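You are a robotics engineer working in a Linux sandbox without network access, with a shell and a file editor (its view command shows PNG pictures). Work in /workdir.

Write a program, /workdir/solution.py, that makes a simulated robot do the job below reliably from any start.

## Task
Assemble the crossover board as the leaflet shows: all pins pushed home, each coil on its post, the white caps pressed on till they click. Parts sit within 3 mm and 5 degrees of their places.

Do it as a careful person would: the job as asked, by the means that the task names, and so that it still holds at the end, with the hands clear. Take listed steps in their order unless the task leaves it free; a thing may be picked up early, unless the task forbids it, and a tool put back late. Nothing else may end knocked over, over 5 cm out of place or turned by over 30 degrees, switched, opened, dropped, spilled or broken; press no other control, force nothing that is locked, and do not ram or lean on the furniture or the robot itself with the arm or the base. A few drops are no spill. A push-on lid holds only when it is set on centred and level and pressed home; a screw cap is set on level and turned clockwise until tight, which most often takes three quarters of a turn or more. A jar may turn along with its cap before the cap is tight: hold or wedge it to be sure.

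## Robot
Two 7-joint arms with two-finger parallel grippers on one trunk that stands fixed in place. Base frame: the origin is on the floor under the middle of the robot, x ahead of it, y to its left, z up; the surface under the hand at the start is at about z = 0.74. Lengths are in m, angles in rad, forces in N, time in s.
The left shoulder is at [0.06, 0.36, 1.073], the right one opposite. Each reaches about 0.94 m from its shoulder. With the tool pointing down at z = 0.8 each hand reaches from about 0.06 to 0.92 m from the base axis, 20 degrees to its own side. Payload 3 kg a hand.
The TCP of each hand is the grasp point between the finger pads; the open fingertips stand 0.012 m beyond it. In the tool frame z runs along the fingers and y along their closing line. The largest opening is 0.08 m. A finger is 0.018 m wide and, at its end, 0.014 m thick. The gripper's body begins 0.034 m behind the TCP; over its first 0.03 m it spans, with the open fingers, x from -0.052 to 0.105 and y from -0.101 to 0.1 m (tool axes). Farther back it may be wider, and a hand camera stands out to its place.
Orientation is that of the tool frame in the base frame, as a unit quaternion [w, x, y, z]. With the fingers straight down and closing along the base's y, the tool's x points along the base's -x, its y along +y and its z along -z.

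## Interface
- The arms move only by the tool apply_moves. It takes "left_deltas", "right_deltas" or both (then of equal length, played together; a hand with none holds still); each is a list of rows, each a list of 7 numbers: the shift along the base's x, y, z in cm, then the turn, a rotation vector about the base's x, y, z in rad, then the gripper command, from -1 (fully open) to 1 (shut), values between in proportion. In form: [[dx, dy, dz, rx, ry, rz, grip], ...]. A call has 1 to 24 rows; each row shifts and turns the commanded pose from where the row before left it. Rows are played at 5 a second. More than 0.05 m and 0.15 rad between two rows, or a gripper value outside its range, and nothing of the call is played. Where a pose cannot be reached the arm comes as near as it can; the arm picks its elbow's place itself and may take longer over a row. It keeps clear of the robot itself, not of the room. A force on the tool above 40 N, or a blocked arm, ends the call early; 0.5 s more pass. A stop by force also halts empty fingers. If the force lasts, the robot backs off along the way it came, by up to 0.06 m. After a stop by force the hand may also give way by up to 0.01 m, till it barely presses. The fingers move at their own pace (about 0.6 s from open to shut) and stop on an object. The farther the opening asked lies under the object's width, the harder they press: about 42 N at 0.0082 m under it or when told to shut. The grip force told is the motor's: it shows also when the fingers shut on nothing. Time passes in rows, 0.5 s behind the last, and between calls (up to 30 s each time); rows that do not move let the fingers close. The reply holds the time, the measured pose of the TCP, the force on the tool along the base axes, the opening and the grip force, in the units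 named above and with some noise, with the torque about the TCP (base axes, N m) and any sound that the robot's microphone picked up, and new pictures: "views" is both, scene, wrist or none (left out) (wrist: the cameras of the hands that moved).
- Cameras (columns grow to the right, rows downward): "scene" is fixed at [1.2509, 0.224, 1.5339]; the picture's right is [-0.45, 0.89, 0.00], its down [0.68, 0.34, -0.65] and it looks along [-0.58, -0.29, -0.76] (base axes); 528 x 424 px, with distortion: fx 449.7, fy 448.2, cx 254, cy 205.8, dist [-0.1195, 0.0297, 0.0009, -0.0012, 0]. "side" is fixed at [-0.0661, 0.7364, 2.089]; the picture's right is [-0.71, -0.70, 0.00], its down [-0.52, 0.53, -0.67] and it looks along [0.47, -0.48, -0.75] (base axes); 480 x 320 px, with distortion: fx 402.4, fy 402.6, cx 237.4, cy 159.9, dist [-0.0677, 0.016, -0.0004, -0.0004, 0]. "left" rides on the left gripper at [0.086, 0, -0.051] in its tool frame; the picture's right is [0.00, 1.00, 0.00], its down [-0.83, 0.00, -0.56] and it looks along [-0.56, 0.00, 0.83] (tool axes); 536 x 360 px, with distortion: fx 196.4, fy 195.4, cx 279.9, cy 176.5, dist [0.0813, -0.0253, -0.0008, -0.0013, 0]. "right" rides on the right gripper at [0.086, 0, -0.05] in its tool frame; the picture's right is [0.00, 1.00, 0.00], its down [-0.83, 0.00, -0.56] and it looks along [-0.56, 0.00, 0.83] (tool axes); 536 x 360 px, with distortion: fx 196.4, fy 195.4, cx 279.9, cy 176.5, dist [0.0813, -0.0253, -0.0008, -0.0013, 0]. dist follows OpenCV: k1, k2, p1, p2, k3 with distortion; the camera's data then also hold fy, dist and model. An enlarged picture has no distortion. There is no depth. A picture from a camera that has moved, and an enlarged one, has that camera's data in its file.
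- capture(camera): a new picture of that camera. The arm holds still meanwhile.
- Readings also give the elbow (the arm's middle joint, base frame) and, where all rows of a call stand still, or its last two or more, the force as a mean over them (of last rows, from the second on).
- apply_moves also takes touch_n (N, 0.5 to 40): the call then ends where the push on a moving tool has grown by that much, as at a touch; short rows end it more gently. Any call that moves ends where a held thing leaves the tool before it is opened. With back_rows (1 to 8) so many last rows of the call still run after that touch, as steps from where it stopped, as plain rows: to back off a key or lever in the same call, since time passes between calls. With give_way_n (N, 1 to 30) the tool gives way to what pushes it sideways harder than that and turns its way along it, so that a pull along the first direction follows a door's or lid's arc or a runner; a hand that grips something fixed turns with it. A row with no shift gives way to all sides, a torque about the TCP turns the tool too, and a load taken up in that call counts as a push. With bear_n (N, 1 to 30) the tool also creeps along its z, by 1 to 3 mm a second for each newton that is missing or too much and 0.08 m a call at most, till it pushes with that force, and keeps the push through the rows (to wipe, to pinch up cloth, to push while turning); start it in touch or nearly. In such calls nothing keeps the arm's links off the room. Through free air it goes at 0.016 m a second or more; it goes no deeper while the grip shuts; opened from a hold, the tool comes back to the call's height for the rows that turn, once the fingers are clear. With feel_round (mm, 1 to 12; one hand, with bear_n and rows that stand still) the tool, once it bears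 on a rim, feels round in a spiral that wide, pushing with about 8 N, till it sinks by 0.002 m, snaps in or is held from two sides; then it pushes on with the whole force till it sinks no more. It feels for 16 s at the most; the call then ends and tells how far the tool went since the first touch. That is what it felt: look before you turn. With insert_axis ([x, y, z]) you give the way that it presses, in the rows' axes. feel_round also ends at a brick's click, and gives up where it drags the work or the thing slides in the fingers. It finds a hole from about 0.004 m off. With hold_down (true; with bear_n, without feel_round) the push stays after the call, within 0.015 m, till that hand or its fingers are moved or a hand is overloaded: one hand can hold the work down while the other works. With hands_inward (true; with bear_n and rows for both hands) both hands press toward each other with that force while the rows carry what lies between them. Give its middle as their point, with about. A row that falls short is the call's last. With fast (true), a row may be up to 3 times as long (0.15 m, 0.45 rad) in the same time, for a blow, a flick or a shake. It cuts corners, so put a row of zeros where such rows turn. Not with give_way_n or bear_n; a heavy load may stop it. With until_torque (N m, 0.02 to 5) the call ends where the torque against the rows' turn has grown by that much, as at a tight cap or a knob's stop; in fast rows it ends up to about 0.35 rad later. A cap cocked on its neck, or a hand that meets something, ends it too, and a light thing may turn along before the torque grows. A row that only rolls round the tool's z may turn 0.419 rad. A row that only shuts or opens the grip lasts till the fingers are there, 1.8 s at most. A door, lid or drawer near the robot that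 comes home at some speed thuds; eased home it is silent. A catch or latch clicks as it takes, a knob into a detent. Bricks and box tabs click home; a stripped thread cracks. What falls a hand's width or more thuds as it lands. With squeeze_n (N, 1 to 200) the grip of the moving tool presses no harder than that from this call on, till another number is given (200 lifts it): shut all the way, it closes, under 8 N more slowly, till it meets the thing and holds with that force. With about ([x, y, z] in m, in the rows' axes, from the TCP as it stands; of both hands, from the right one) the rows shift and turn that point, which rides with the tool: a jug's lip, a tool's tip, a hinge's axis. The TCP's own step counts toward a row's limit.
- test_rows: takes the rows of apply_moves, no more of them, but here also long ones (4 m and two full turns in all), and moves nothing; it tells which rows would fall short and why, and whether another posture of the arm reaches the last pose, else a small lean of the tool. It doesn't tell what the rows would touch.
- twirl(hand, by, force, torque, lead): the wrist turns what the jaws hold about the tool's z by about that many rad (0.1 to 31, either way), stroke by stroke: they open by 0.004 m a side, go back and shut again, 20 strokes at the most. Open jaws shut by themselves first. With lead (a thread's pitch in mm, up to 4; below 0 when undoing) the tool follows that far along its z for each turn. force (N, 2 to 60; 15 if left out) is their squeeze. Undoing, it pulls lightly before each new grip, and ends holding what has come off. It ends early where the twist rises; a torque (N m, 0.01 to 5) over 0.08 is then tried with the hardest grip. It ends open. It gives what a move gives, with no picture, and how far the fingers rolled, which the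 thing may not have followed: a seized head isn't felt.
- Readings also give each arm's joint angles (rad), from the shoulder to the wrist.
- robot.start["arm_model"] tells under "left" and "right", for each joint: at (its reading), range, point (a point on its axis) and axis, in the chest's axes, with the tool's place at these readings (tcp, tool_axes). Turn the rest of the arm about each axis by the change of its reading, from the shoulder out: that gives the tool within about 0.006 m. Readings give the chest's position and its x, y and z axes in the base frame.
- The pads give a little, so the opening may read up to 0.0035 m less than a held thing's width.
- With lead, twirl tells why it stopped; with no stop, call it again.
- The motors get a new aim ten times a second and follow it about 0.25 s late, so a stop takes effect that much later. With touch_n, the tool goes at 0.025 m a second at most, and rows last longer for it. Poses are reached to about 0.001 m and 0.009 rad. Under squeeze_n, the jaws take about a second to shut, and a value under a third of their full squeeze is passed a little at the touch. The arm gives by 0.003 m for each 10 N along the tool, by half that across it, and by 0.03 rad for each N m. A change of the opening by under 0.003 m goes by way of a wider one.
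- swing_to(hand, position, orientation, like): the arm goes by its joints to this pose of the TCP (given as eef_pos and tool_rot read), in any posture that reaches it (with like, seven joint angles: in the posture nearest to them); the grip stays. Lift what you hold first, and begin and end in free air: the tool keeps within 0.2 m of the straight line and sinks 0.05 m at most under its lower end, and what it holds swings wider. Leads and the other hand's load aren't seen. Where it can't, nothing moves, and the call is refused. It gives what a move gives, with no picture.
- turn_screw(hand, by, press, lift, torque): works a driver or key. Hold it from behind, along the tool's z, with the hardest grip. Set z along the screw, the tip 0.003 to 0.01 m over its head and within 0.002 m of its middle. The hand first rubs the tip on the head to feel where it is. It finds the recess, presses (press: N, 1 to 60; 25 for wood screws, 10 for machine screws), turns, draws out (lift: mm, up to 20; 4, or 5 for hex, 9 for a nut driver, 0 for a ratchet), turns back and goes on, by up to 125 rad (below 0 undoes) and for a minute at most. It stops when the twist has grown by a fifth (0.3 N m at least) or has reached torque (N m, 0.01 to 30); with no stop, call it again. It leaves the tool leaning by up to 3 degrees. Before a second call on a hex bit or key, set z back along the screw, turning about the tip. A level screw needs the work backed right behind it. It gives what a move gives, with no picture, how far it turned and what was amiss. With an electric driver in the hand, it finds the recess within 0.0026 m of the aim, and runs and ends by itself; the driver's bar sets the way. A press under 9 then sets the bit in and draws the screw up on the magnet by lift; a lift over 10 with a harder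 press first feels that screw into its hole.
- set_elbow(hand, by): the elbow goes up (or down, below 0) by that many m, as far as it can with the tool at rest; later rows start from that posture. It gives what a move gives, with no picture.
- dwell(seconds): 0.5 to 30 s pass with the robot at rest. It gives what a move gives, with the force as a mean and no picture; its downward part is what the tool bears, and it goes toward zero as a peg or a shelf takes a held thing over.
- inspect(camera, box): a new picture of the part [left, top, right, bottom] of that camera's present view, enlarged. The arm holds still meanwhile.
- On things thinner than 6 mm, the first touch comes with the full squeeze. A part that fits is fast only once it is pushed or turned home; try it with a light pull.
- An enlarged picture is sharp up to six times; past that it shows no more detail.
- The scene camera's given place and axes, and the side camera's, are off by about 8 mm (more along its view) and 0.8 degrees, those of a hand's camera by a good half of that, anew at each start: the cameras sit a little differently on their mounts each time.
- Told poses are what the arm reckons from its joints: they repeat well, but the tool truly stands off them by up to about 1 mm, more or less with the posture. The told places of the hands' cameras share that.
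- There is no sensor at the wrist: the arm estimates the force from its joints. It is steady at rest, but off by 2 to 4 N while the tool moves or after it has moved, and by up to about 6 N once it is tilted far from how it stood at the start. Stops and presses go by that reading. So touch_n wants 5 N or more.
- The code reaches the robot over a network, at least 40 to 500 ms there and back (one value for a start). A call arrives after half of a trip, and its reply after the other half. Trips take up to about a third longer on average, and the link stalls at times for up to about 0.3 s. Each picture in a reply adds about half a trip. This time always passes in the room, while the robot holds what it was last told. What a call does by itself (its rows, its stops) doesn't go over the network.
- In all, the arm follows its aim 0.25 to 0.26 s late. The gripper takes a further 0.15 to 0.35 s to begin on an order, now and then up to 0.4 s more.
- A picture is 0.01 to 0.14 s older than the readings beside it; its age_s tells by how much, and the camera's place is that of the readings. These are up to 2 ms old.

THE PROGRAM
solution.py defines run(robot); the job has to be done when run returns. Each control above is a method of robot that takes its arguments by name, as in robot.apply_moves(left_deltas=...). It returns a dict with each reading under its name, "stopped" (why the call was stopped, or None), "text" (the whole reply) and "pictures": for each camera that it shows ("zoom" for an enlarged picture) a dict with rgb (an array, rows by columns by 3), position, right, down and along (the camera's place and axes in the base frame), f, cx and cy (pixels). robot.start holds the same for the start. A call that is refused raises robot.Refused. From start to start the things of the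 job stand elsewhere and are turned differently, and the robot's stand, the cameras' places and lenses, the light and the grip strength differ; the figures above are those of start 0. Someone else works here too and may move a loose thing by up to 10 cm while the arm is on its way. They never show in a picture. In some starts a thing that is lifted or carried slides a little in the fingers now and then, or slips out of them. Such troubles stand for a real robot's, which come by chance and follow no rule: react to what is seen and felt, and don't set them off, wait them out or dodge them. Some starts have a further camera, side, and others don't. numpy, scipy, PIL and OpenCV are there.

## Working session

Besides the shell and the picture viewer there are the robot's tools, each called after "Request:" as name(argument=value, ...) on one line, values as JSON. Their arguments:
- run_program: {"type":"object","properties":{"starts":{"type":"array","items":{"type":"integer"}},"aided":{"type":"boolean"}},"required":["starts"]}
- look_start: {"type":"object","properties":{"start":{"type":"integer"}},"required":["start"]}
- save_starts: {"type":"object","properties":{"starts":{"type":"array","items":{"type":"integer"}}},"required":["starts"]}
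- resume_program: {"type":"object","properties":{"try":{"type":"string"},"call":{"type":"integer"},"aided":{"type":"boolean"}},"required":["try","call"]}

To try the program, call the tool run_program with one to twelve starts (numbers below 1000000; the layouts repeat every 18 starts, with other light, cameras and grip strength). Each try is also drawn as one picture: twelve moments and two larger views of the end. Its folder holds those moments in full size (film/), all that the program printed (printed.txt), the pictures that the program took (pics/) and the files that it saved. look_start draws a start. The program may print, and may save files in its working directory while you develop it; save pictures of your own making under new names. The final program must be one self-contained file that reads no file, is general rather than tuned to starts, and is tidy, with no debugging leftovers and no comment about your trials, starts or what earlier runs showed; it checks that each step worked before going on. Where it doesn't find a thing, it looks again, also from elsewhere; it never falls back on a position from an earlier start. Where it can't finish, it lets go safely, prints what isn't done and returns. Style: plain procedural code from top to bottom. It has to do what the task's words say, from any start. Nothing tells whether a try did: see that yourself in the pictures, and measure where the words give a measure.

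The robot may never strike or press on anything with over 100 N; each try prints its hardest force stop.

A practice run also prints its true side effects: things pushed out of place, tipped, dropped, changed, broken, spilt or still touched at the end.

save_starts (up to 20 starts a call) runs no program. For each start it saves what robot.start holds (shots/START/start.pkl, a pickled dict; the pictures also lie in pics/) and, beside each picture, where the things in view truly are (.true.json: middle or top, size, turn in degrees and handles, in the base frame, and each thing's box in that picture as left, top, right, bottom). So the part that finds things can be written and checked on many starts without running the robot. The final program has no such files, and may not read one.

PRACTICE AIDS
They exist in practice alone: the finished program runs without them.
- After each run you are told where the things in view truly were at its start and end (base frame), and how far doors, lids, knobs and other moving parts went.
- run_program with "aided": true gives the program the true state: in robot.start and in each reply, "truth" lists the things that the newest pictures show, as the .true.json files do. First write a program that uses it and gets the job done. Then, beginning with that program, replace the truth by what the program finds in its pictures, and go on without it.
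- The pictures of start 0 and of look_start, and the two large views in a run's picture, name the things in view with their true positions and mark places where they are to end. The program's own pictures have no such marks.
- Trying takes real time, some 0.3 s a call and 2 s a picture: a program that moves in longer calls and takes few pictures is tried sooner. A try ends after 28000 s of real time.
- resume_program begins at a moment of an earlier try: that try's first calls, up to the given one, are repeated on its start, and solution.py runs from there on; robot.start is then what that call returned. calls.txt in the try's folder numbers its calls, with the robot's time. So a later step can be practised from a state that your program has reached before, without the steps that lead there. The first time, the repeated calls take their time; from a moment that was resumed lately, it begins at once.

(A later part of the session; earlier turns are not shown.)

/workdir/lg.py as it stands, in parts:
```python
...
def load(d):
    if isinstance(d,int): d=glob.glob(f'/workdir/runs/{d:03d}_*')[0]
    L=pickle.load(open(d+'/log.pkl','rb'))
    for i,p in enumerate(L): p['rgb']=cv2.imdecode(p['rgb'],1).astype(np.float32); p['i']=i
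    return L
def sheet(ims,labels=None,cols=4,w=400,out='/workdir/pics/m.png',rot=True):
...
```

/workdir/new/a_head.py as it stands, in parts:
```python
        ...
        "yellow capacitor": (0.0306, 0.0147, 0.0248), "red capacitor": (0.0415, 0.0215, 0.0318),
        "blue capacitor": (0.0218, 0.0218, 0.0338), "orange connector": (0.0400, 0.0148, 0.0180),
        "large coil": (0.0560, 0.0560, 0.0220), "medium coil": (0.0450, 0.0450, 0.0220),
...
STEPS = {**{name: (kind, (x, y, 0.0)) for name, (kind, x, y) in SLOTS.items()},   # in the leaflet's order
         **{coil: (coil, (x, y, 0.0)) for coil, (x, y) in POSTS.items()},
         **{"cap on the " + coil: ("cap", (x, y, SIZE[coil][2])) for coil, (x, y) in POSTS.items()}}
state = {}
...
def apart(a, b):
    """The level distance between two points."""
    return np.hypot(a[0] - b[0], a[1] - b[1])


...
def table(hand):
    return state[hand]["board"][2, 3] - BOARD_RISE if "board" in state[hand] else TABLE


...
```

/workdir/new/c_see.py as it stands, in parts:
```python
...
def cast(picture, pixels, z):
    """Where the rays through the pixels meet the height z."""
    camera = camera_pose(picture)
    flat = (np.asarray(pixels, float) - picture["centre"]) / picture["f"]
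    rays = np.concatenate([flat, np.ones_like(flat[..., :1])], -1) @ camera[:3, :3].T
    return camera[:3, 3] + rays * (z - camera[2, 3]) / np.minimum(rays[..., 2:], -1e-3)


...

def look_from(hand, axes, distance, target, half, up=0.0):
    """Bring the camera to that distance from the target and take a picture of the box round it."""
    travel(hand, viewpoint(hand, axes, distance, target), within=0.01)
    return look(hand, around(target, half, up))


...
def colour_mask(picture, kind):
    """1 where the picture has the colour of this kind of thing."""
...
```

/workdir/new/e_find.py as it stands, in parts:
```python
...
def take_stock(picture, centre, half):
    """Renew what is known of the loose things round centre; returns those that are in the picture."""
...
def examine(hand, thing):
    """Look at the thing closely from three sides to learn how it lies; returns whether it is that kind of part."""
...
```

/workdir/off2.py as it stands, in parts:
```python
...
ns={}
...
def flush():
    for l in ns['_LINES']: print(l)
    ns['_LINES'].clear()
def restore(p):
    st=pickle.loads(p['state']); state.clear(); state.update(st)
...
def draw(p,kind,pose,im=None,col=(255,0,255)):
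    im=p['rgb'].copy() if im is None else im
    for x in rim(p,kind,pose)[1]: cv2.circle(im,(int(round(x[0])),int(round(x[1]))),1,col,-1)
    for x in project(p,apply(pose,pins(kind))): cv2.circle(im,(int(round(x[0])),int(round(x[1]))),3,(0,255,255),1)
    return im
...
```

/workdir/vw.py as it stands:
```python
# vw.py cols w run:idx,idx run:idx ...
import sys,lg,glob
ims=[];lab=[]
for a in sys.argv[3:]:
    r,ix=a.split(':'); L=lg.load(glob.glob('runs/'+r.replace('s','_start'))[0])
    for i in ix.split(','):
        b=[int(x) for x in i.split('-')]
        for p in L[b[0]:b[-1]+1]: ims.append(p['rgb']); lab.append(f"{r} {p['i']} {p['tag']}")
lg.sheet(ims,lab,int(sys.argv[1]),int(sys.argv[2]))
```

```bash
cd /workdir && python3 sm.py 16 900
```

```text
200 END 429.2 2 R1:felt [-0.2 0.2 0.5] + R2:felt [0.1 0.4 0.3] + R3:DROP R3:exam p23 0.23 z1. R3:exam p27 0.24 z-1. R3:exam p31 0.23 z0. R3:exam p36 0.25 z1. R3:exam p41 0.23 z0.
202 END 613.1 7 C2:DROP C2:exam p26 0.99 z0.68 C2:plan2 C2:felt [ 0.4 0.6 -0.9] + C3:slid-22(q0.82) C3:exam p49 0.80 z1. C3:plan2 C1:DROP C1:exam p57 0.96 z0.
210 END 492.9 7 C4:DROP C4:exam p29 0.94 z-0. C4:plan2 C4:felt [-0.4 -1.1 0.1]  C4:exam p35 0.95 z1. C4:plan3 C4:felt [ 0.1 0.2 -0.7] + C3:felt [0.2 0. 0.4] + C1:LOST C1:exam p49 0.90 z1. C1:plan2 C1:DROP C1:exam p54 0.98 z0.79
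211 END 355.9 2 R1:DROP R1:exam p17 0.98 z1. R1:plan2 R1:felt [ 0.3 0.6 -0.3] + R3:exam p30 0.35 z1.
212 END 1009.4 14 R1:DROP R1:exam p17 0.90 z-0. R1:plan2 R1:exam p23 1.00 z1. R1:plan3 R1:felt [-0.1 0.9 0.4] + R3:DROP R3:exam p34 0.88 z-1. R3:plan2 R3:exam p40 0.97 z-0. R3:plan3 R3:exam p46 0.99 z1. R3:plan4 R3:felt [0.4 0.4 0.1] + C2:felt [ 0.2 0.4 -0.4] + C4:felt [-0.1 1. 0.8] + J1:felt [ 0.3 0.4 -0.5] + C3:felt [ 0.4 0.8 -0.1] + C1:felt [-0.2 0.1 -0.1] + small:near q0.56 p71 cap-medium:DROP cap-medium:exam p81 1.00 z1. cap-medium:plan2
213 END 1003.1 14 R1:felt [-0.6 0.5 -0.9] + C2:felt [ 0. 0.4 -0.1] + C4:DROP C4:exam p29 0.94 z-0. C4:plan2 C4:slid4(q1.0) C4:exam p35 0.92 z1. C4:plan3 C4:felt [ 0.1 0.6 -0. ] + C3:DROP C3:exam p46 0.83 z-0.01 C3:plan2 C3:exam p52 0.94 z0. C3:plan3 C3:slid3(q1.0) C3:exam p58 0.78 z1. C3:plan4 C3:felt [-1. -0.8 0.3] + C1:felt [ 0.1 0.7 -0.4] + medium:DROP medium:exam p69 0.79 z0.01 medium:plan2 medium:near q0.63 p72 medium:exam p75 0.77 z0. medium:plan3 medium:exam p81 0.97 z1. medium:plan4
214 END 284.7 1 R1:felt [-0. 0.7 -0.5] + R2:DROP
215 END 1075.9 5 C4:slid-4(q0.9) C4:felt [-0. 0.1 -0.2] + J1:DROP J1:exam p32 0.81 z0. J1:plan2 J1:exam p38 0.90 z-0. J1:plan3 J1:exam p44 0.87 z-1. J1:plan4 J1:slid4(q0.82) J1:exam p50 0.90 z0. J1:plan5 J1:LOST J1:exam p55 0.93 z0. J1:plan6 J1:felt [-1.8 -0.8 -0.6]  J1:exam p61 0.91 z-1. J1:plan7 J1:exam p67 0.91 z0. J1:plan8 J1:exam p73 0.90 z-1. J1:plan9 J1:exam p79 0.96 z-0. J1:plan10 J1:exam p83 0.96 z-0. J1:plan11 J1:exam p87 0.96 z-0. J1:plan12 J1:exam p91 0.91 z-0. J1:plan13 J1:exam p95 0.95 z-0. J1:plan14
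216 END 198.6 2 R1:felt [-0.2 0.2 -0.5] + R3:DROP R3:exam p23 0.92 z-0.
217 END 1488.3 11 R1:felt [0.2 1.3 0.3] + R2:DROP R2:exam p20 0.78 z1. R2:plan2 R2:felt [0.1 0. 0.9] + R3:felt [-0. 1. -0.1] + C2:felt [ 0. 0.5 -0.3] + C4:felt [ 0.9 1. -0.6] + J1:exam p37 0.85 z0. J1:plan2 J1:exam p46 0.84 z0. J1:plan3 J1:LOST J1:exam p51 0.91 z0. J1:plan4 J1:exam p57 0.91 z-0. J1:plan5 J1:slid4(q0.86) J1:felt [-0.9 -1.5 2. ]  J1:exam p63 0.87 z1. J1:plan6 J1:DROP J1:exam p68 0.93 z0. TR J1:plan7 J1:slid-20(q0.72) J1:exam p79 0.96 z0. J1:plan8 J1:exam p85 0.92 z-0. J1:plan9 J1:exam p91 0.95 z0. J1:plan10 J1:slid-3(q0.98) J1:exam p100 0.93 z0. J1:plan11 J1:felt [ 0.7 -0.1 2.7]  J1:exam p107 0.88 z1. J1:plan12 C3:felt [0.8 0.4 0.1] + C1:felt [ 0.8 -0.1 -0.1] + cap-medium:DROP cap-medium:exam p136 0.84 z-1.
```

```bash
cd /workdir && for s in 200 211 214; do echo == $s; grep -v 'n=[0-9]' runs/016_start$s/trace.txt | sed -n '/DROP /,$p' | cut -c1-220 | head -30; done
```

```text
== 200
[123] DROP R3 [ 0.719 -0.116  0.831]
   . 131 w=226 picture 22 scout
[131] seen p22 white  0.690 -0.122 q0.43?
   . 135 w=233 picture 23 examine
   . 138 w=239 picture 24 examine
   . 142 w=248 picture 25 examine
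[142] ends white resistor [0.14 0.06] [0.   3.14]
[142] examined p23 white resistor [ 0.6887 -0.1191  0.7652] z [0. 0. 1.] x [0.49 0.87 0.  ] q0.23 err=[-14.3  -2.1   3.7] true yaw -93.0 tilt 90
   . 147 w=258 picture 26 survey
[147] block [ 0.6723 -0.3016] 67.7 2.1
[147] seen p26 yellow 0.663 -0.258 q1.00; red ca 0.756 -0.296 q1.00; yellow 0.681 -0.347 q0.98; blue c 0.727 -0.367 q0.98; orange 0.710 -0.277 q0.88; white  0.728 -0.393 q0.34?
   . 154 w=271 picture 27 examine
   . 157 w=277 picture 28 examine
   . 161 w=285 picture 29 examine
[161] ends white resistor [0.14  0.174] [0.   3.14]
[161] examined p27 white resistor [ 0.7267 -0.3771  0.7799] z [ 0. -0. -1.] x [0.51 0.86 0.  ] q0.24 err=[  23.7 -260.1   25.4] true yaw -93.0 tilt 90
   . 166 w=293 picture 30 scout
[166] seen p30 white  0.690 -0.124 q0.47?
   . 170 w=299 picture 31 examine
   . 173 w=303 picture 32 examine
   . 177 t=277.3 ELBOW r [0.685, -0.106, 0.8113] [0.321, -0.2819, 1.2542] None
   . 178 w=310 picture 33 examine
[178] ends white resistor [0.042 0.03 ] [1.57 1.57]
[178] examined p31 white resistor [ 0.6948 -0.117   0.7551] z [0.31 0.95 0.  ] x [ 0.  0. -1.] q0.23 err=[-9.3 -3.3 -2.9] true yaw -93.0 tilt 90
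   . 187 w=324 picture 34 survey
[187] block [ 0.9091 -0.0494] 12.8 105.2
[187] seen p34 large  0.837 0.191 q1.00; medium 0.716 0.200 q1.00; small  0.789 0.291 q1.00; cap 0.657 0.214 q1.00; cap 0.611 0.226 q0.94; cap 0.556 0.203 q0.92
   . 197 w=340 picture 35 scout
[197] seen p35 white  0.693 -0.126 q0.44?
   . 201 w=346 picture 36 examine
== 211
[82] DROP R1 [ 0.709 -0.223  0.832]
   . 91 w=135 picture 16 scout
[91] seen p16 white  0.699 -0.275 q1.00; orange 0.799 -0.276 q0.97; green  0.747 -0.351 q0.96; yellow 0.747 -0.274 q0.84; yellow 0.797 -0.351 q0.76; white  0.691 -0.119 q0.41?
   . 95 w=141 picture 17 examine
   . 98 w=146 picture 18 examine
   . 102 w=153 picture 19 examine
[102] ends white resistor [0.14  0.035] [0.   3.14]
[102] examined p17 white resistor [ 0.6982 -0.2748  0.7643] z [0. 0. 1.] x [0.01 1.   0.  ] q0.98 err=[-0.8  0.2  0.8] true yaw -91.0 tilt 0
[103] plan right white resistor [ 0.698 -0.275  0.773] tw1.42 lean12 roll-0 -> [0.736 0.085 0.77 ] tw0.99 lean12 roll-0 tilt0 [1.0]
   . 105 w=158 picture 20 pick
[105] near p20 [0. 1. 0.] -0.1deg q1.00 err=[-0.8  1.2  0.8] true yaw -91.0 tilt 0
   . 110 w=176 picture 21 deliver
[110] hold p21 [-0.   0.4  0.4] 0.0deg q0.86 gap0.0104 err=[-0.1  0.9  0.8] true yaw -90.0 tilt 0
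[110] holes [[0.27, -0.02, 0.0], [0.24, 0.0, 0.0]]
[112] touch 4.2 False
[113] felt [ 0.3  0.6 -0.3] True
[115] STEP R2
   . 120 w=204 picture 22 survey
[120] block [ 0.7723 -0.3121] 89.2 1.8
[120] seen p22 yellow 0.748 -0.275 q1.00; red ca 0.848 -0.276 q1.00; green  0.747 -0.350 q0.99; blue c 0.847 -0.352 q0.99; yellow 0.796 -0.350 q0.94; orange 0.799 -0.275 q0.90
[121] plan right green resistor [ 0.747 -0.35   0.771] tw1.55 lean-0 roll0 -> [ 0.736 -0.005  0.768] tw1.09 lean-0 roll0 tilt0 [0.3]
   . 125 w=213 picture 23 pick
[125] near p23 [ 0.4 -0.7  0. ] -0.3deg q1.00 err=[-0.1  0.1  0.8] true yaw -91.0 tilt 0
   . 132 w=231 picture 24 deliver
[132] hold p24 [0.  0.7 0.3] 0.0deg q1.00 gap0.0104 err=[-0.7  1.3  0.3] true yaw -90.0 tilt 1
[132] holes [[0.04, 0.02, 0.0], [0.01, -0.04, 0.0]]
[137] touch 3.6 False
[139] pressed -0.4 True
[141] STEP R3
   . 145 w=258 picture 25 survey
== 214
[105] DROP R2 [ 0.722 -0.114  0.828]
   . 113 w=171 picture 19 scout
[113] seen p19 
   . 118 w=179 picture 20 survey
[118] block [ 0.7188 -0.3075] 85.9 1.8
[118] seen p20 white  0.648 -0.265 q1.00; yellow 0.697 -0.269 q1.00; yellow 0.741 -0.347 q1.00; red ca 0.797 -0.276 q1.00; orange 0.747 -0.272 q0.92; blue c 0.791 -0.352 q0.89; green  0.743 -0.120 q0.49?
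   . 124 w=189 picture 21 examine
   . 127 w=194 picture 22 examine
   . 131 w=203 picture 23 examine
   . 136 w=209 picture 24 scout
[136] seen p24 
   . 147 w=230 picture 25 survey
[147] block [ 0.9748 -0.0006] -152.8 106.7
[147] seen p25 large  0.861 0.203 q1.00; medium 0.714 0.194 q1.00; cap 0.562 0.212 q0.98; cap 0.620 0.302 q0.94; small  0.723 0.345 q0.93; cap 0.607 0.258 q0.92
   . 157 w=251 picture 26 scout
[157] seen p26 
   . 165 w=262 picture 27 scout
[165] seen p27 green  0.751 -0.118 q0.82?
   . 169 w=267 picture 28 examine
   . 172 w=271 picture 29 examine
   . 176 w=277 picture 30 examine
   . 182 w=286 picture 31 scout
[182] seen p31 white  0.649 -0.264 q1.00; yellow 0.698 -0.268 q0.97; orange 0.749 -0.272 q0.92
   . 185 w=292 picture 32 scout
[185] seen p32 
   . 188 w=296 picture 33 scout
[188] seen p33 red ca 0.798 -0.276 q0.96; orange 0.748 -0.273 q0.89
   . 191 w=301 picture 34 scout
[191] seen p34 yellow 0.741 -0.348 q0.99
   . 197 w=311 picture 35 scout
```

```bash
cd /workdir && python3 vw.py 3 536 016s200:22,23,24 016s211:21,22,25 016s214:19,20,21
```

```text
(no output)
```

View /workdir/pics/m.png

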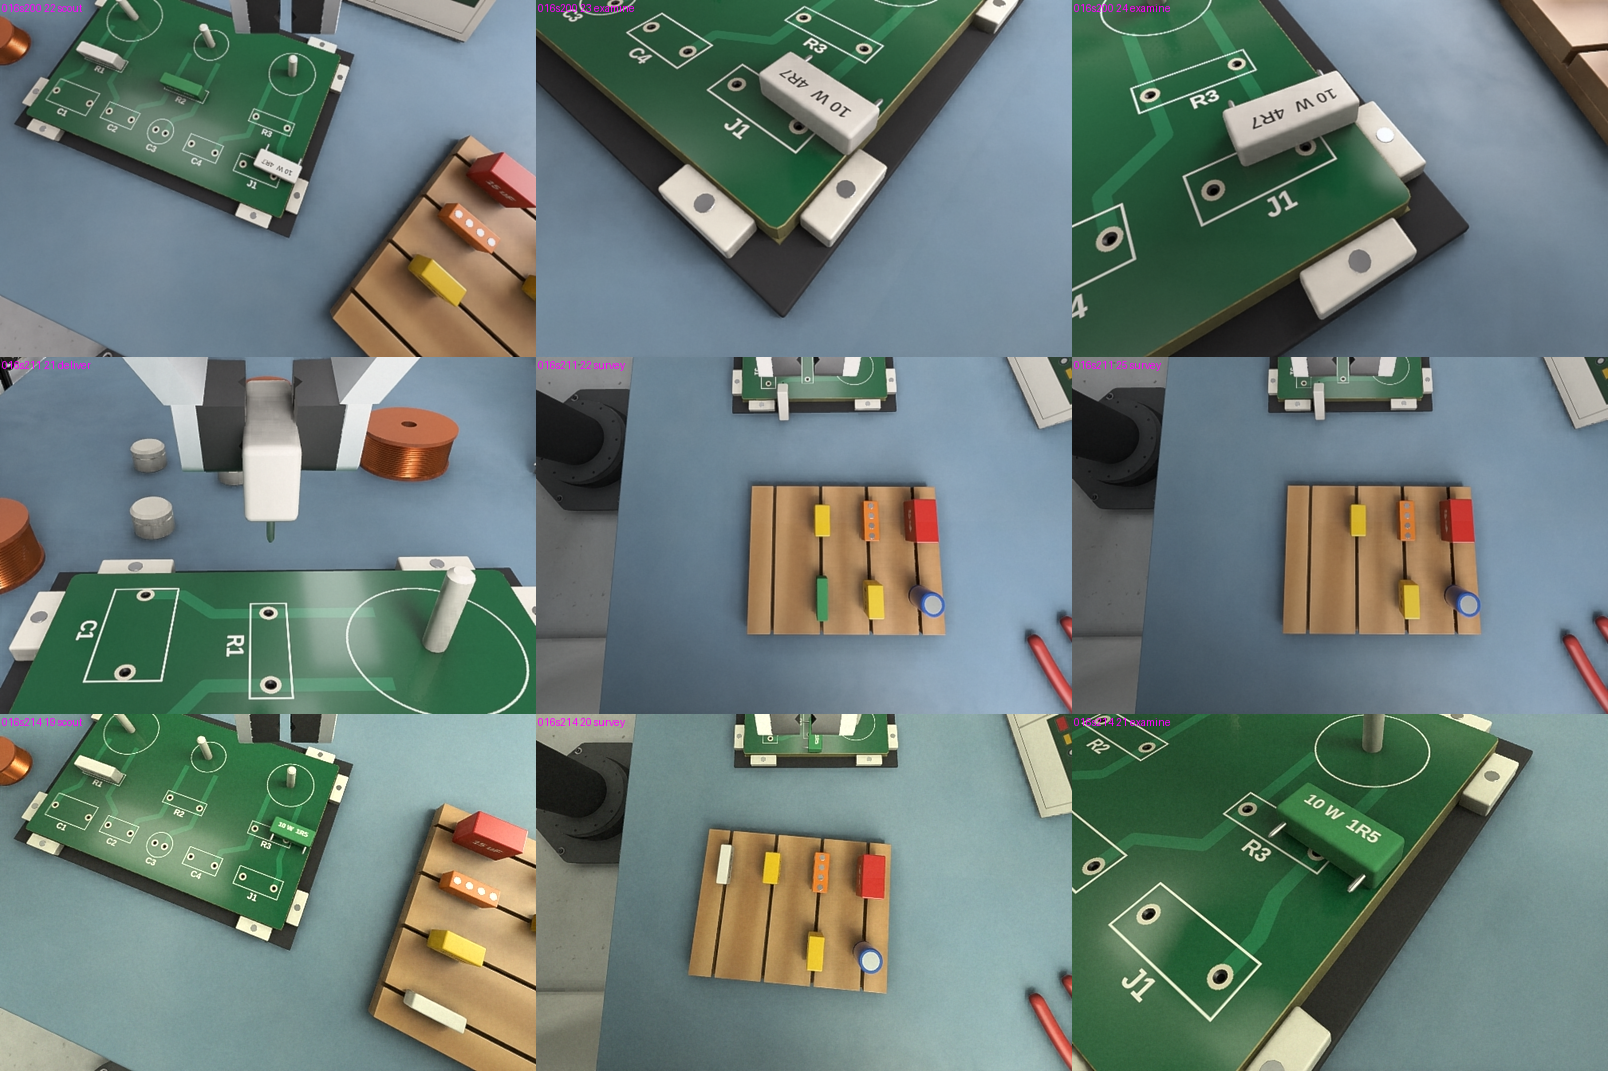

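```bash
cd /workdir && cat > t18.py <<'E'
# replay scout + examine: t18.py run:scoutidx:examidx
from off2 import *
import sys
ims=[]
for a in sys.argv[1:]:
    r,si,ei=a.split(':'); L=lg.load(glob.glob('runs/'+r.replace('s','_start'))[0]); p=L[int(si)]
    restore(p); h=p['hand']; kind=STEPS[list(STEPS)[len(state['done'])]][0]
    c=cast(p,np.array([268,178]),table(h)); t0=time.time()
    if p['tag']=='survey': c,half=np.array([0.73,0.23 if h=="left" else -0.27,table(h)]),(0.24,0.19)
    else: half=0.13
    th=take_stock(p,c,half); print(a,kind,round(time.time()-t0,1)); flush()
    im=p['rgb'].copy(); m=colour_mask(p,kind); im[m>0]=0.5*im[m>0]+[120,0,120]
    for t in th: im=draw(p,t['kind'],t['pose'],im,(255,255,0))
    ims.append(im)
    if ei:
        P=L[int(ei):int(ei)+3]; it=iter(P); ns['look_from']=lambda *a,**k: next(it)
        c=cast(P[0],np.array([268,178]),0.765)
        t=min([t for t in th if t['kind']==kind],key=lambda t:apart(t['pose'][:3,3],c)); t0=time.time()
        ok=examine(h,t); flush(); print(ok,round(time.time()-t0,1))
        for q in P:
            im=q['rgb'].copy(); m=colour_mask(q,kind); im[m>0]=0.7*im[m>0]+[70,0,70]; ims.append(draw(q,kind,t['pose'],im,(255,255,0)))
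lg.sheet(ims,None,4,400)
E
grep -v 'n=[0-9]' runs/016_start211/trace.txt | sed -n '/STEP R3/,$p' | cut -c1-150 | head -20; python3 t18.py 016s200:22:23 016s211:25:30 016s214:19:21 016s217:135:136
```

```text
[141] STEP R3
   . 145 w=258 picture 25 survey
[145] block [ 0.772  -0.3125] 89.5 1.9
[145] seen p25 yellow 0.748 -0.275 q1.00; red ca 0.847 -0.276 q1.00; blue c 0.847 -0.353 q1.00; yellow 0.796 -0.351 q0.97; orange 0.799 -0.276 q0.91
   . 151 w=267 picture 26 scout
[151] seen p26 
   . 161 w=284 picture 27 survey
[161] block [0.9411 0.0318] -152.6 106.9
[161] seen p27 large  0.824 0.252 q1.00; medium 0.614 0.147 q1.00; cap 0.683 0.176 q1.00; cap 0.721 0.230 q1.00; cap 0.669 0.247 q1.00; small  0.742 0
   . 171 w=301 picture 28 scout
[171] seen p28 
   . 179 w=313 picture 29 scout
[179] seen p29 white  0.711 -0.117 q0.34?
   . 183 w=319 picture 30 examine
   . 186 w=323 picture 31 examine
   . 190 w=330 picture 32 examine
[190] ends white resistor [0.14  0.048] [0.   3.14]
[190] examined p30 white resistor [ 0.6878 -0.1397  0.7608] z [0. 0. 1.] x [1.   0.01 0.  ] q0.35 err=[-21.2   2.3  -6.7] true yaw -90.0 tilt 63
   . 196 w=341 picture 33 scout
[196] seen p33 yellow 0.749 -0.275 q0.98
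016s200:22:23 white resistor 0.7
[0] seen p22 white  0.703 -0.114 q0.44?
[0] ends white resistor [0.065 0.291] [1.57 1.57]
[0] examined p23 white resistor [ 0.7002 -0.1148  0.7597] z [-1.    0.06 -0.  ] x [0.06 1.   0.  ] q0.96 err=[0.7 2.  1.7] true yaw -93.0 tilt 90
True 1.0
016s211:25:30 white resistor 0.8
[0] seen p25 yellow 0.748 -0.275 q1.00; red ca 0.847 -0.276 q1.00; blue c 0.847 -0.353 q1.00; yellow 0.796 -0.351 q0.98; orange 0.799 -0.276 q0.92; white  0.708 -0.137 q1.00?; white  0.859 -0.361 q0.47?
[0] ends white resistor [0.061 0.14 ] [1.47 1.67]
[0] examined p30 white resistor [ 0.7155 -0.1447  0.7614] z [-0.45  0.89 -0.1 ] x [0.77 0.44 0.47] q0.33 err=[ 8.1 -5.8 -2.2] true yaw -90.0 tilt 63
False 1.0
016s214:19:21 green resistor 0.7
[0] seen p19 green  0.746 -0.113 q0.54?
[0] ends green resistor [0.471 0.029] [1.57 1.57]
[0] examined p21 green resistor [ 0.7439 -0.1151  0.759 ] z [ 1.   -0.02  0.  ] x [0.02 1.   0.  ] q0.86 err=[ 0.4 -1.1  1. ] true yaw -92.0 tilt 90
True 1.1
016s217:135:136 cap 0.1
[0] seen p135 cap 0.709 0.008 q0.50?
[0] ends cap [0.14  0.448] [0.   3.14]
[0] examined p136 cap [0.7139 0.0165 0.7598] z [ 0.  0. -1.] x [-0.85  0.53  0.  ] q0.84 err=[-0.1 -1.5  0.8] true yaw -91.0 tilt 180
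True 0.8
```

View /workdir/pics/m.png

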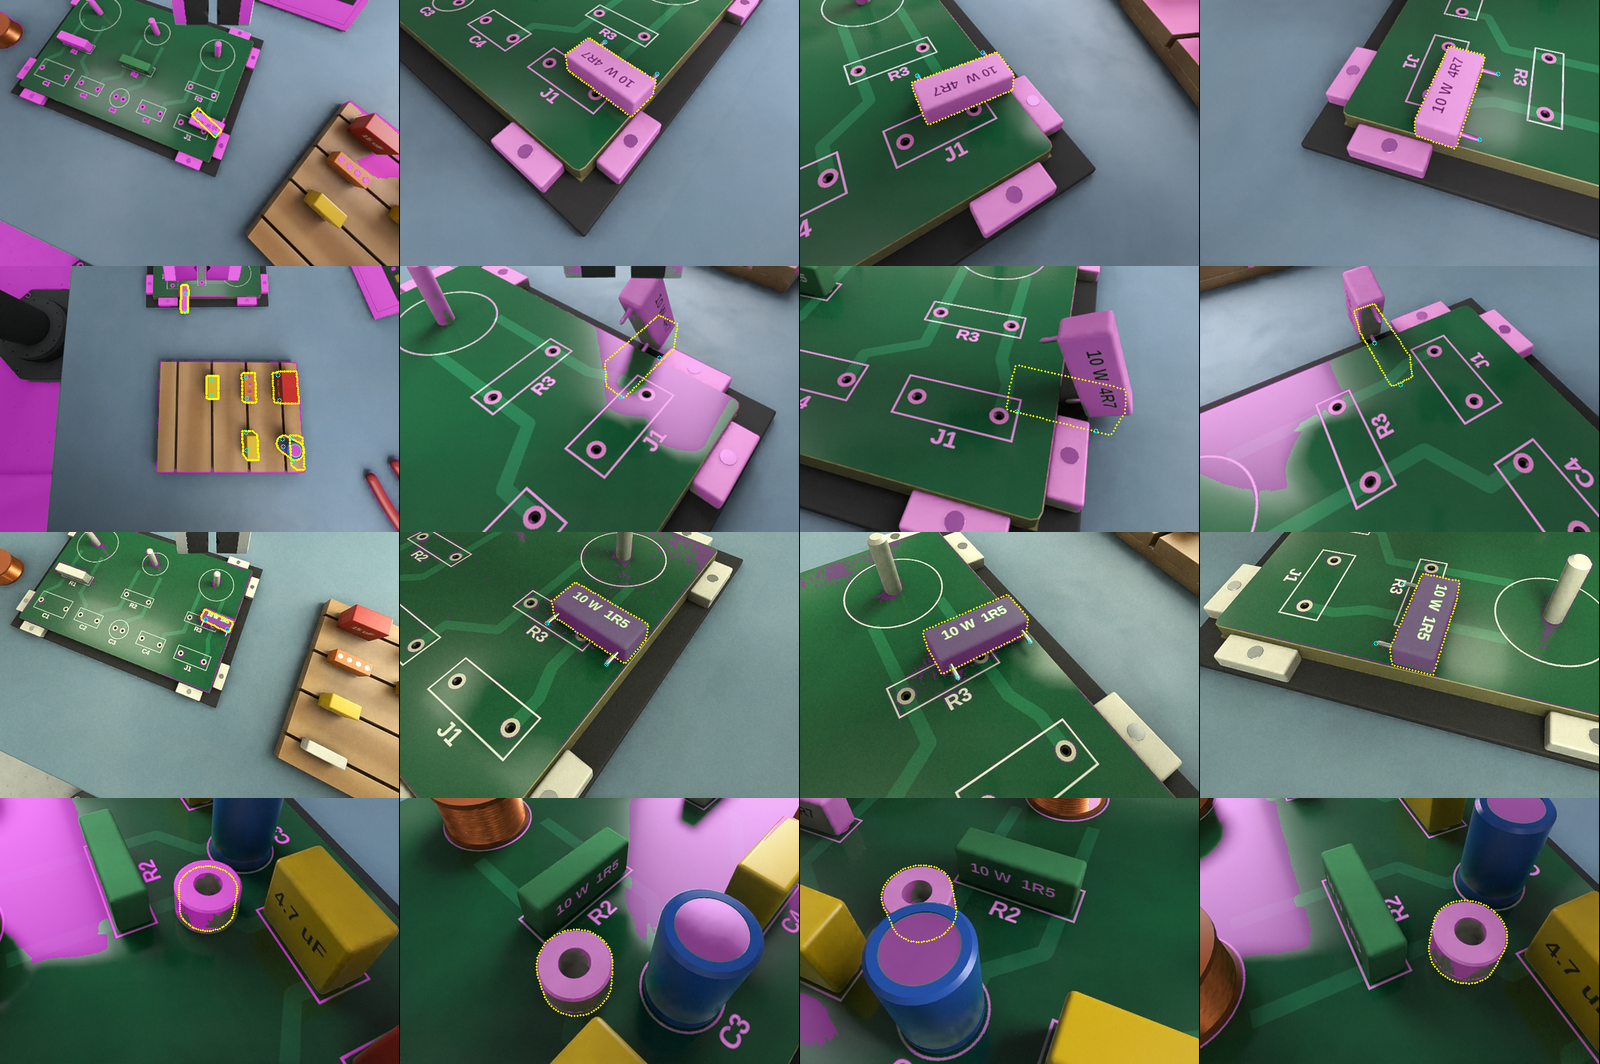

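```bash
cd /workdir && for s in 217 215; do echo == $s; grep -v '^   \.' runs/016_start$s/trace.txt | sed -n '/STEP J1/,/STEP C3/p' | grep -v 'seen\|ends\|block\|holes' | sed 's/orange connector//; s/  */ /g' | cut -c1-175 | head -62; done
```

```text
== 217
[201] STEP J1
[206] plan right [ 0.743 -0.259 0.774] tw1.57 lean-0 roll0 -> [ 0.69 -0.099 0.771] tw1.17 lean-0 roll0 tilt0 [0.8]
[210] near p35 [-0. -0. 0.] -0.1deg q1.00 err=[-0.1 2. 0.6] true yaw -82.0 tilt 0
[230] examined p37 [ 0.7292 -0.248 0.7635] z [ 0.82 -0.58 0. ] x [0.58 0.82 0. ] q0.85 err=[-0.6 1. 0.5] true yaw -125.0 tilt 90
[231] plan right [ 0.737 -0.253 0.777] tw-0.77 lean-33 roll-0 -> [ 0.635 -0.273 0.778] tw-0.01 lean46 roll0 tilt11 [4.5]
[238] near p40 [ 0.5 -0.4 0. ] -0.4deg q0.97 err=[-0.2 0.6 0.5] true yaw -125.0 tilt 90
[254] hold p41 [-0. 0.6 0.6] 0.0deg q0.96 gap0.0393 err=[-0.8 1. 0.4] true yaw -83.0 tilt 15
[255] touch 55.4 False
[258] hold p42 [0. 0.3 0.2] 0.0deg q0.96 gap0.0393 err=[-0.9 1.2 0.2] true yaw -83.0 tilt 15
[259] touch 55.6 False
[262] hold p43 [ 0. 0.1 -0.1] 0.0deg q0.94 gap0.0393 err=[-0.9 1.3 0.2] true yaw -83.0 tilt 15
[263] touch 54.3 False
[276] hold p44 [ 0. -0.4 -1.5] 0.0deg q0.92 gap0.0393 err=[ 0.4 0.8 -0.8] true yaw -126.0 tilt 90
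[280] touch -0.9 False
[299] examined p46 [ 0.7284 -0.2478 0.7635] z [ 0.81 -0.59 0. ] x [0.59 0.81 0. ] q0.84 err=[-0.4 1.3 0.5] true yaw -126.0 tilt 90
[300] plan right [ 0.736 -0.253 0.777] tw-0.79 lean-33 roll-0 -> [ 0.635 -0.273 0.778] tw-0.01 lean46 roll-0 tilt11 [4.5]
[307] near p49 [ 0.4 -0.4 0. ] -0.4deg q0.97 err=[-0. 0.8 0.5] true yaw -126.0 tilt 90
[318] STOP stopped in row 1 (right hand): the held thing left the tool; the commanded pose is now the measured one
[335] examined p51 [ 0.7208 -0.1722 0.7475] z [0.64 0.77 0. ] x [-0.77 0.64 0. ] q0.91 err=[-0.4 1.1 0.5] true yaw 141.0 tilt 90
[336] plan right [ 0.711 -0.184 0.755] tw0.62 lean3 roll-0 -> [ 0.615 -0.029 0.755] tw2.65 lean3 roll0 tilt90 [2.5]
[338] near p54 [0.5 0.6 0. ] -0.3deg q0.99 err=[0.2 1.7 0.5] true yaw 141.0 tilt 90
[345] hold p55 [-0. -0.6 -1.2] 0.0deg q1.00 gap0.0393 err=[-1.6 0.5 -0.4] true yaw -87.0 tilt 95
[348] touch -0.2 False
[366] examined p57 [ 0.6014 -0.0295 0.7475] z [-1. -0.05 -0. ] x [-0.05 1. 0. ] q0.91 err=[-1.1 0.7 0.5] true yaw -87.0 tilt 90
[367] plan right [ 0.595 -0.03 0.757] tw-0.50 lean30 roll-0 -> [ 0.65 -0.27 0.774] tw-0.01 lean-49 roll-0 tilt11 [3.3]
[376] near p60 [1.2 0.2 0. ] -0.4deg q1.00 err=[0.1 0.9 0.5] true yaw -87.0 tilt 90
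[396] hold p61 [-0. 0.1 3.7] 0.0deg q0.86 gap0.0393 err=[0.4 1.1 2.1] true yaw -82.0 tilt 11
[399] touch 7.8 False
[400] felt [-0.9 -1.5 2. ] False
[421] examined p63 [ 0.6424 -0.27 0.7651] z [0. 0. 1.] x [-0.15 0.99 0. ] q0.87 err=[-0.6 1. 0.6] true yaw -81.0 tilt 0
[422] plan right [ 0.642 -0.27 0.771] tw1.57 lean-0 roll0 -> [ 0.69 -0.099 0.768] tw1.17 lean-0 roll0 tilt0 [0.3]
[424] near p66 [-0. 0.4 0. ] 0.0deg q1.00 err=[-0.7 1.4 0.6] true yaw -81.0 tilt 0
[429] DROP J1 [ 0.689 -0.102 0.83 ]
[448] examined p68 [ 0.7065 -0.103 0.761 ] z [ 1. -0.01 0. ] x [0.01 1. 0. ] q0.93 err=[-1. 1.1 1. ] true yaw -91.0 tilt 90
[449] test_rows right hand would fall short: row 6 (row 6: joint 5 at its end (1 is at the shoulder); short by 0.016 m and 0.0 rad; no clear posture reaches the last pose from
[450] plan right [ 0.713 -0.103 0.777] tw2.75 lean24 roll0 -> [ 0.681 -0.266 0.775] tw3.13 lean-55 roll-0 tilt11 [5.6]
[456] near p71 [-0.7 -0.6 0. ] 0.2deg q0.71 err=[-1.7 0.4 1. ] true yaw -91.0 tilt 90
[471] hold p72 [ -0. -0.6 -19.9] 0.0deg q0.72 gap0.0389 err=[ -0.9 0.6 -21.4] true yaw -83.0 tilt 21
[472] touch 41.3 False
[475] hold p73 [-0. -1.4 -1.7] 0.0deg q0.70 gap0.0389 err=[ -1.4 2.4 -22.4] true yaw -83.0 tilt 20
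[476] touch 58.7 False
[479] hold p74 [-0. -2.1 1.6] 0.0deg q0.86 gap0.0389 err=[ -0.8 4.7 -20.7] true yaw -83.0 tilt 20
[480] touch 62.9 False
[491] hold p75 [-0. -0.1 0.5] 0.0deg q0.84 gap0.0389 err=[-20.1 4.5 -5.9] true yaw -91.0 tilt 91
[492] touch 10.1 False
[495] hold p76 [ 0. -0. 0.3] 0.0deg q0.84 gap0.0389 err=[-20.3 4.7 -6.1] true yaw -91.0 tilt 91
[496] touch 10.1 False
[499] hold p77 [ 0. 0.3 -0.1] 0.0deg q0.84 gap0.0389 err=[-19.6 4.5 -5.8] true yaw -91.0 tilt 91
[500] touch 9.9 False
[526] examined p79 [ 0.7149 -0.1075 0.761 ] z [0.98 0.22 0. ] x [-0.22 0.98 0. ] q0.96 err=[-0.5 0.7 1. ] true yaw -77.0 tilt 90
[527] plan right [ 0.715 -0.108 0.774] tw-0.15 lean-0 roll0 -> [ 0.6 -0.03 0.761] tw2.64 lean-0 roll0 tilt90 [1.4]
[530] near p82 [0.2 0.2 0. ] -0.1deg q0.97 err=[-0.3 0.9 1. ] true yaw -77.0 tilt 90
[537] hold p83 [-0. -0.2 0. ] 0.0deg q1.00 gap0.0389 err=[-0.8 1.2 0.6] true yaw 93.0 tilt 90
[539] touch 0.7 False
[557] examined p85 [ 0.6003 -0.0292 0.7475] z [-1. -0.05 -0. ] x [-0.05 1. 0. ] q0.92 err=[-0.2 1. 0.5] true yaw 93.0 tilt 90
[558] plan right [ 0.594 -0.029 0.757] tw-0.50 lean30 roll0 -> [ 0.65 -0.27 0.774] tw-0.01 lean-49 roll0 tilt11 [3.3]
[567] near p88 [2. 0. 0.] -0.2deg q1.00 err=[1.8 1. 0.5] true yaw 93.0 tilt 90
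[584] hold p89 [0. 1.3 0. ] 0.0deg q1.00 gap0.0394 err=[ 0.1 0.9 -1.6] true yaw 98.0 tilt 12
[586] touch 3.9 False
[604] examined p91 [ 0.5622 -0.2805 0.7475] z [1. 0.03 0. ] x [-0.03 1. 0. ] q0.95 err=[-0.3 1.4 0.5] true yaw 92.0 tilt 90
[605] plan right [ 0.568 -0.28 0.758] tw-0.12 lean-39 roll0 -> [ 0.637 -0.272 0.774] tw-0.01 lean40 roll0 tilt11 [3.2]
[613] near p94 [ 0.2 -0.1 0. ] 0.1deg q0.98 err=[-0. 1.3 0.5] true yaw 92.0 tilt 90
== 215
[182] STEP J1
[187] plan right [ 0.696 -0.271 0.774] tw1.85 lean-0 roll0 -> [ 0.691 -0.1 0.772] tw1.18 lean-0 roll0 tilt0 [0.9]
[191] near p30 [ 1.2 -0.7 0. ] -0.2deg q1.00 err=[0.1 1.2 1.3] true yaw -66.0 tilt 0
[196] DROP J1 [ 0.693 -0.144 0.834]
[215] examined p32 [ 0.6673 -0.1794 0.7482] z [0.76 0.65 0. ] x [-0.65 0.76 0. ] q0.81 err=[-0.4 1.3 1.2] true yaw 130.0 tilt 90
[216] plan right [ 0.658 -0.187 0.756] tw0.43 lean3 roll0 -> [ 0.612 -0.029 0.756] tw2.65 lean3 roll0 tilt90 [2.0]
[219] near p35 [ 0.1 -0.2 0. ] -0.2deg q0.96 err=[-0.3 1.1 1.2] true yaw 130.0 tilt 90
[225] hold p36 [ 0. 0.1 -0.4] 0.0deg q0.99 gap0.0393 err=[-1.9 0.8 0.4] true yaw -87.0 tilt 90
[228] touch 0.3 False
[246] examined p38 [ 0.6007 -0.0297 0.7482] z [-1. -0.06 -0. ] x [-0.06 1. 0. ] q0.90 err=[0.2 1.5 1.2] true yaw -87.0 tilt 90
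[247] plan right [ 0.595 -0.03 0.758] tw2.65 lean-51 roll-0 -> [ 0.69 -0.273 0.775] tw0.28 lean28 roll0 tilt11 [3.5]
[258] near p41 [-0.3 -0. 0. ] -0.1deg q1.00 err=[-0. 1.5 1.2] true yaw -87.0 tilt 90
[278] hold p42 [ 0. -0.2 1.1] 0.0deg q0.97 gap0.0394 err=[-0.6 0.8 1.8] true yaw 114.0 tilt 12
[280] touch 1.0 False
[299] examined p44 [ 0.6968 -0.2699 0.7658] z [ 0. 0. -1.] x [-0.4 0.92 0. ] q0.87 err=[-0.2 1.1 8.3] true yaw 114.0 tilt 0
[300] plan right [ 0.686 -0.275 0.774] tw0.28 lean33 roll0 -> [ 0.603 -0.029 0.766] tw-0.25 lean-28 roll0 tilt119 [4.0]
[307] near p47 [1.1 0.7 0. ] 0.2deg q1.00 err=[0.9 1.8 8.3] true yaw 114.0 tilt 0
[320] hold p48 [-0. -0.6 3.8] 0.0deg q0.82 gap0.0393 err=[5.6 1.8 5.9] true yaw 107.0 tilt 61
[322] touch 2.1 False
[339] examined p50 [ 0.6019 -0.0282 0.7482] z [0.96 0.29 0. ] x [-0.29 0.96 0. ] q0.90 err=[-0.4 0.8 1.2] true yaw 107.0 tilt 90
[340] plan right [ 0.608 -0.026 0.758] tw-0.25 lean-36 roll0 -> [ 0.644 -0.293 0.775] tw0.30 lean43 roll-0 tilt11 [3.2]
[348] near p53 [ 0.9 -0.1 0. ] -0.3deg q0.91 err=[0.4 0.7 1.2] true yaw 107.0 tilt 90
[351] STOP stopped in row 6 (right hand): the held thing left the tool; the commanded pose is now the measured one
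[369] examined p55 [ 0.5831 -0.0369 0.7482] z [0.94 0.34 0. ] x [-0.34 0.94 0. ] q0.93 err=[-0.2 0.9 1.2] true yaw 109.0 tilt 90
[370] plan right [ 0.597 -0.032 0.758] tw-0.21 lean-39 roll0 -> [ 0.691 -0.272 0.784] tw0.27 lean40 roll0 tilt11 [4.8]
[378] near p58 [ 0.8 -0. 0. ] -0.6deg q1.00 err=[0.7 0.8 1.2] true yaw 109.0 tilt 90
[397] hold p59 [-0. -0.6 -0.1] 0.0deg q0.89 gap0.0389 err=[-0.3 0.7 1.6] true yaw 114.0 tilt 12
[399] touch 6.4 False
[400] felt [-1.8 -0.8 -0.6] False
[424] examined p61 [ 0.6956 -0.2702 0.7658] z [-0. -0. -1.] x [ 0.41 -0.91 0. ] q0.91 err=[0.6 0.8 8.3] true yaw 114.0 tilt 0
[425] plan right [ 0.685 -0.275 0.774] tw0.28 lean33 roll0 -> [ 0.603 -0.029 0.766] tw-0.25 lean-28 roll-0 tilt119 [4.0]
[435] near p64 [1.5 0.8 0. ] 0.7deg q1.00 err=[2.1 1.6 8.3] true yaw 114.0 tilt 0
[448] hold p65 [-0. -0.2 1.6] 0.0deg q0.99 gap0.0393 err=[6.3 2.4 3.7] true yaw 107.0 tilt 61
[451] touch -0.1 False
[467] examined p67 [ 0.6016 -0.0288 0.7482] z [0.96 0.29 0. ] x [-0.29 0.96 0. ] q0.91 err=[-0.7 1.2 1.2] true yaw 107.0 tilt 90
[468] plan right [ 0.607 -0.027 0.758] tw-0.25 lean-36 roll0 -> [ 0.644 -0.293 0.775] tw0.30 lean43 roll0 tilt11 [3.2]
[476] near p70 [ 0.7 -0.3 0. ] -0.4deg q0.96 err=[-0.1 0.8 1.2] true yaw 107.0 tilt 90
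[495] hold p71 [ 0. -0.1 -0.2] 0.0deg q0.91 gap0.0393 err=[0.2 0.9 0.8] true yaw 113.0 tilt 11
[496] touch 22.5 False
[522] examined p73 [ 0.6841 -0.2624 0.7658] z [ 0. 0. -1.] x [-0.98 0.19 0. ] q0.90 err=[0.1 1.6 1.3] true yaw 169.0 tilt 180
[523] plan right [ 0.682 -0.274 0.774] tw1.24 lean33 roll-0 -> [ 0.603 -0.029 0.766] tw-0.25 lean-28 roll0 tilt119 [4.0]
[528] near p76 [0.5 0.6 0. ] -0.1deg q0.98 err=[0.6 2.2 1.3] true yaw 169.0 tilt 180
[543] hold p77 [-0. -0.5 1.5] 0.0deg q0.96 gap0.0393 err=[-0.5 0.4 1.3] true yaw 107.0 tilt 119
[548] touch 1.1 False
[564] examined p79 [ 0.6046 -0.0281 0.7482] z [-0.96 -0.29 -0. ] x [-0.29 0.96 0. ] q0.96 err=[-0. 1. 1.2] true yaw 107.0 tilt 90
[565] plan right [ 0.599 -0.03 0.758] tw2.89 lean-51 roll-0 -> [ 0.69 -0.273 0.775] tw0.28 lean28 roll0 tilt11 [3.6]
[604] examined p83 [ 0.6047 -0.0279 0.7482] z [-0.96 -0.29 -0. ] x [-0.29 0.96 0. ] q0.96 err=[0.1 1.1 1.2] true yaw 107.0 tilt 90
[605] plan right [ 0.599 -0.03 0.758] tw2.89 lean-51 roll-0 -> [ 0.69 -0.273 0.775] tw0.28 lean28 roll0 tilt11 [3.6]
[647] examined p87 [ 0.6046 -0.028 0.7482] z [-0.96 -0.29 -0. ] x [-0.29 0.96 0. ] q0.96 err=[-0.1 1. 1.2] true yaw 107.0 tilt 90
[648] plan right [ 0.599 -0.03 0.758] tw2.89 lean-51 roll-0 -> [ 0.69 -0.273 0.775] tw0.28 lean28 roll0 tilt11 [3.6]
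[689] examined p91 [ 0.6046 -0.028 0.7482] z [-0.96 -0.29 -0. ] x [-0.29 0.96 0. ] q0.91 err=[-0. 1. 1.2] true yaw 107.0 tilt 90
[690] plan right [ 0.599 -0.03 0.758] tw2.89 lean-51 roll-0 -> [ 0.69 -0.273 0.775] tw0.28 lean28 roll-0 tilt11 [3.6]
[731] examined p95 [ 0.6046 -0.0281 0.7482] z [-0.96 -0.3 -0. ] x [-0.3 0.96 0. ] q0.95 err=[-0. 0.9 1.2] true yaw 107.0 tilt 90
[732] plan right [ 0.599 -0.03 0.758] tw2.89 lean-51 roll-0 -> [ 0.69 -0.273 0.775] tw0.28 lean28 roll-0 tilt11 [3.6]
[761] END 1075.9 5
```

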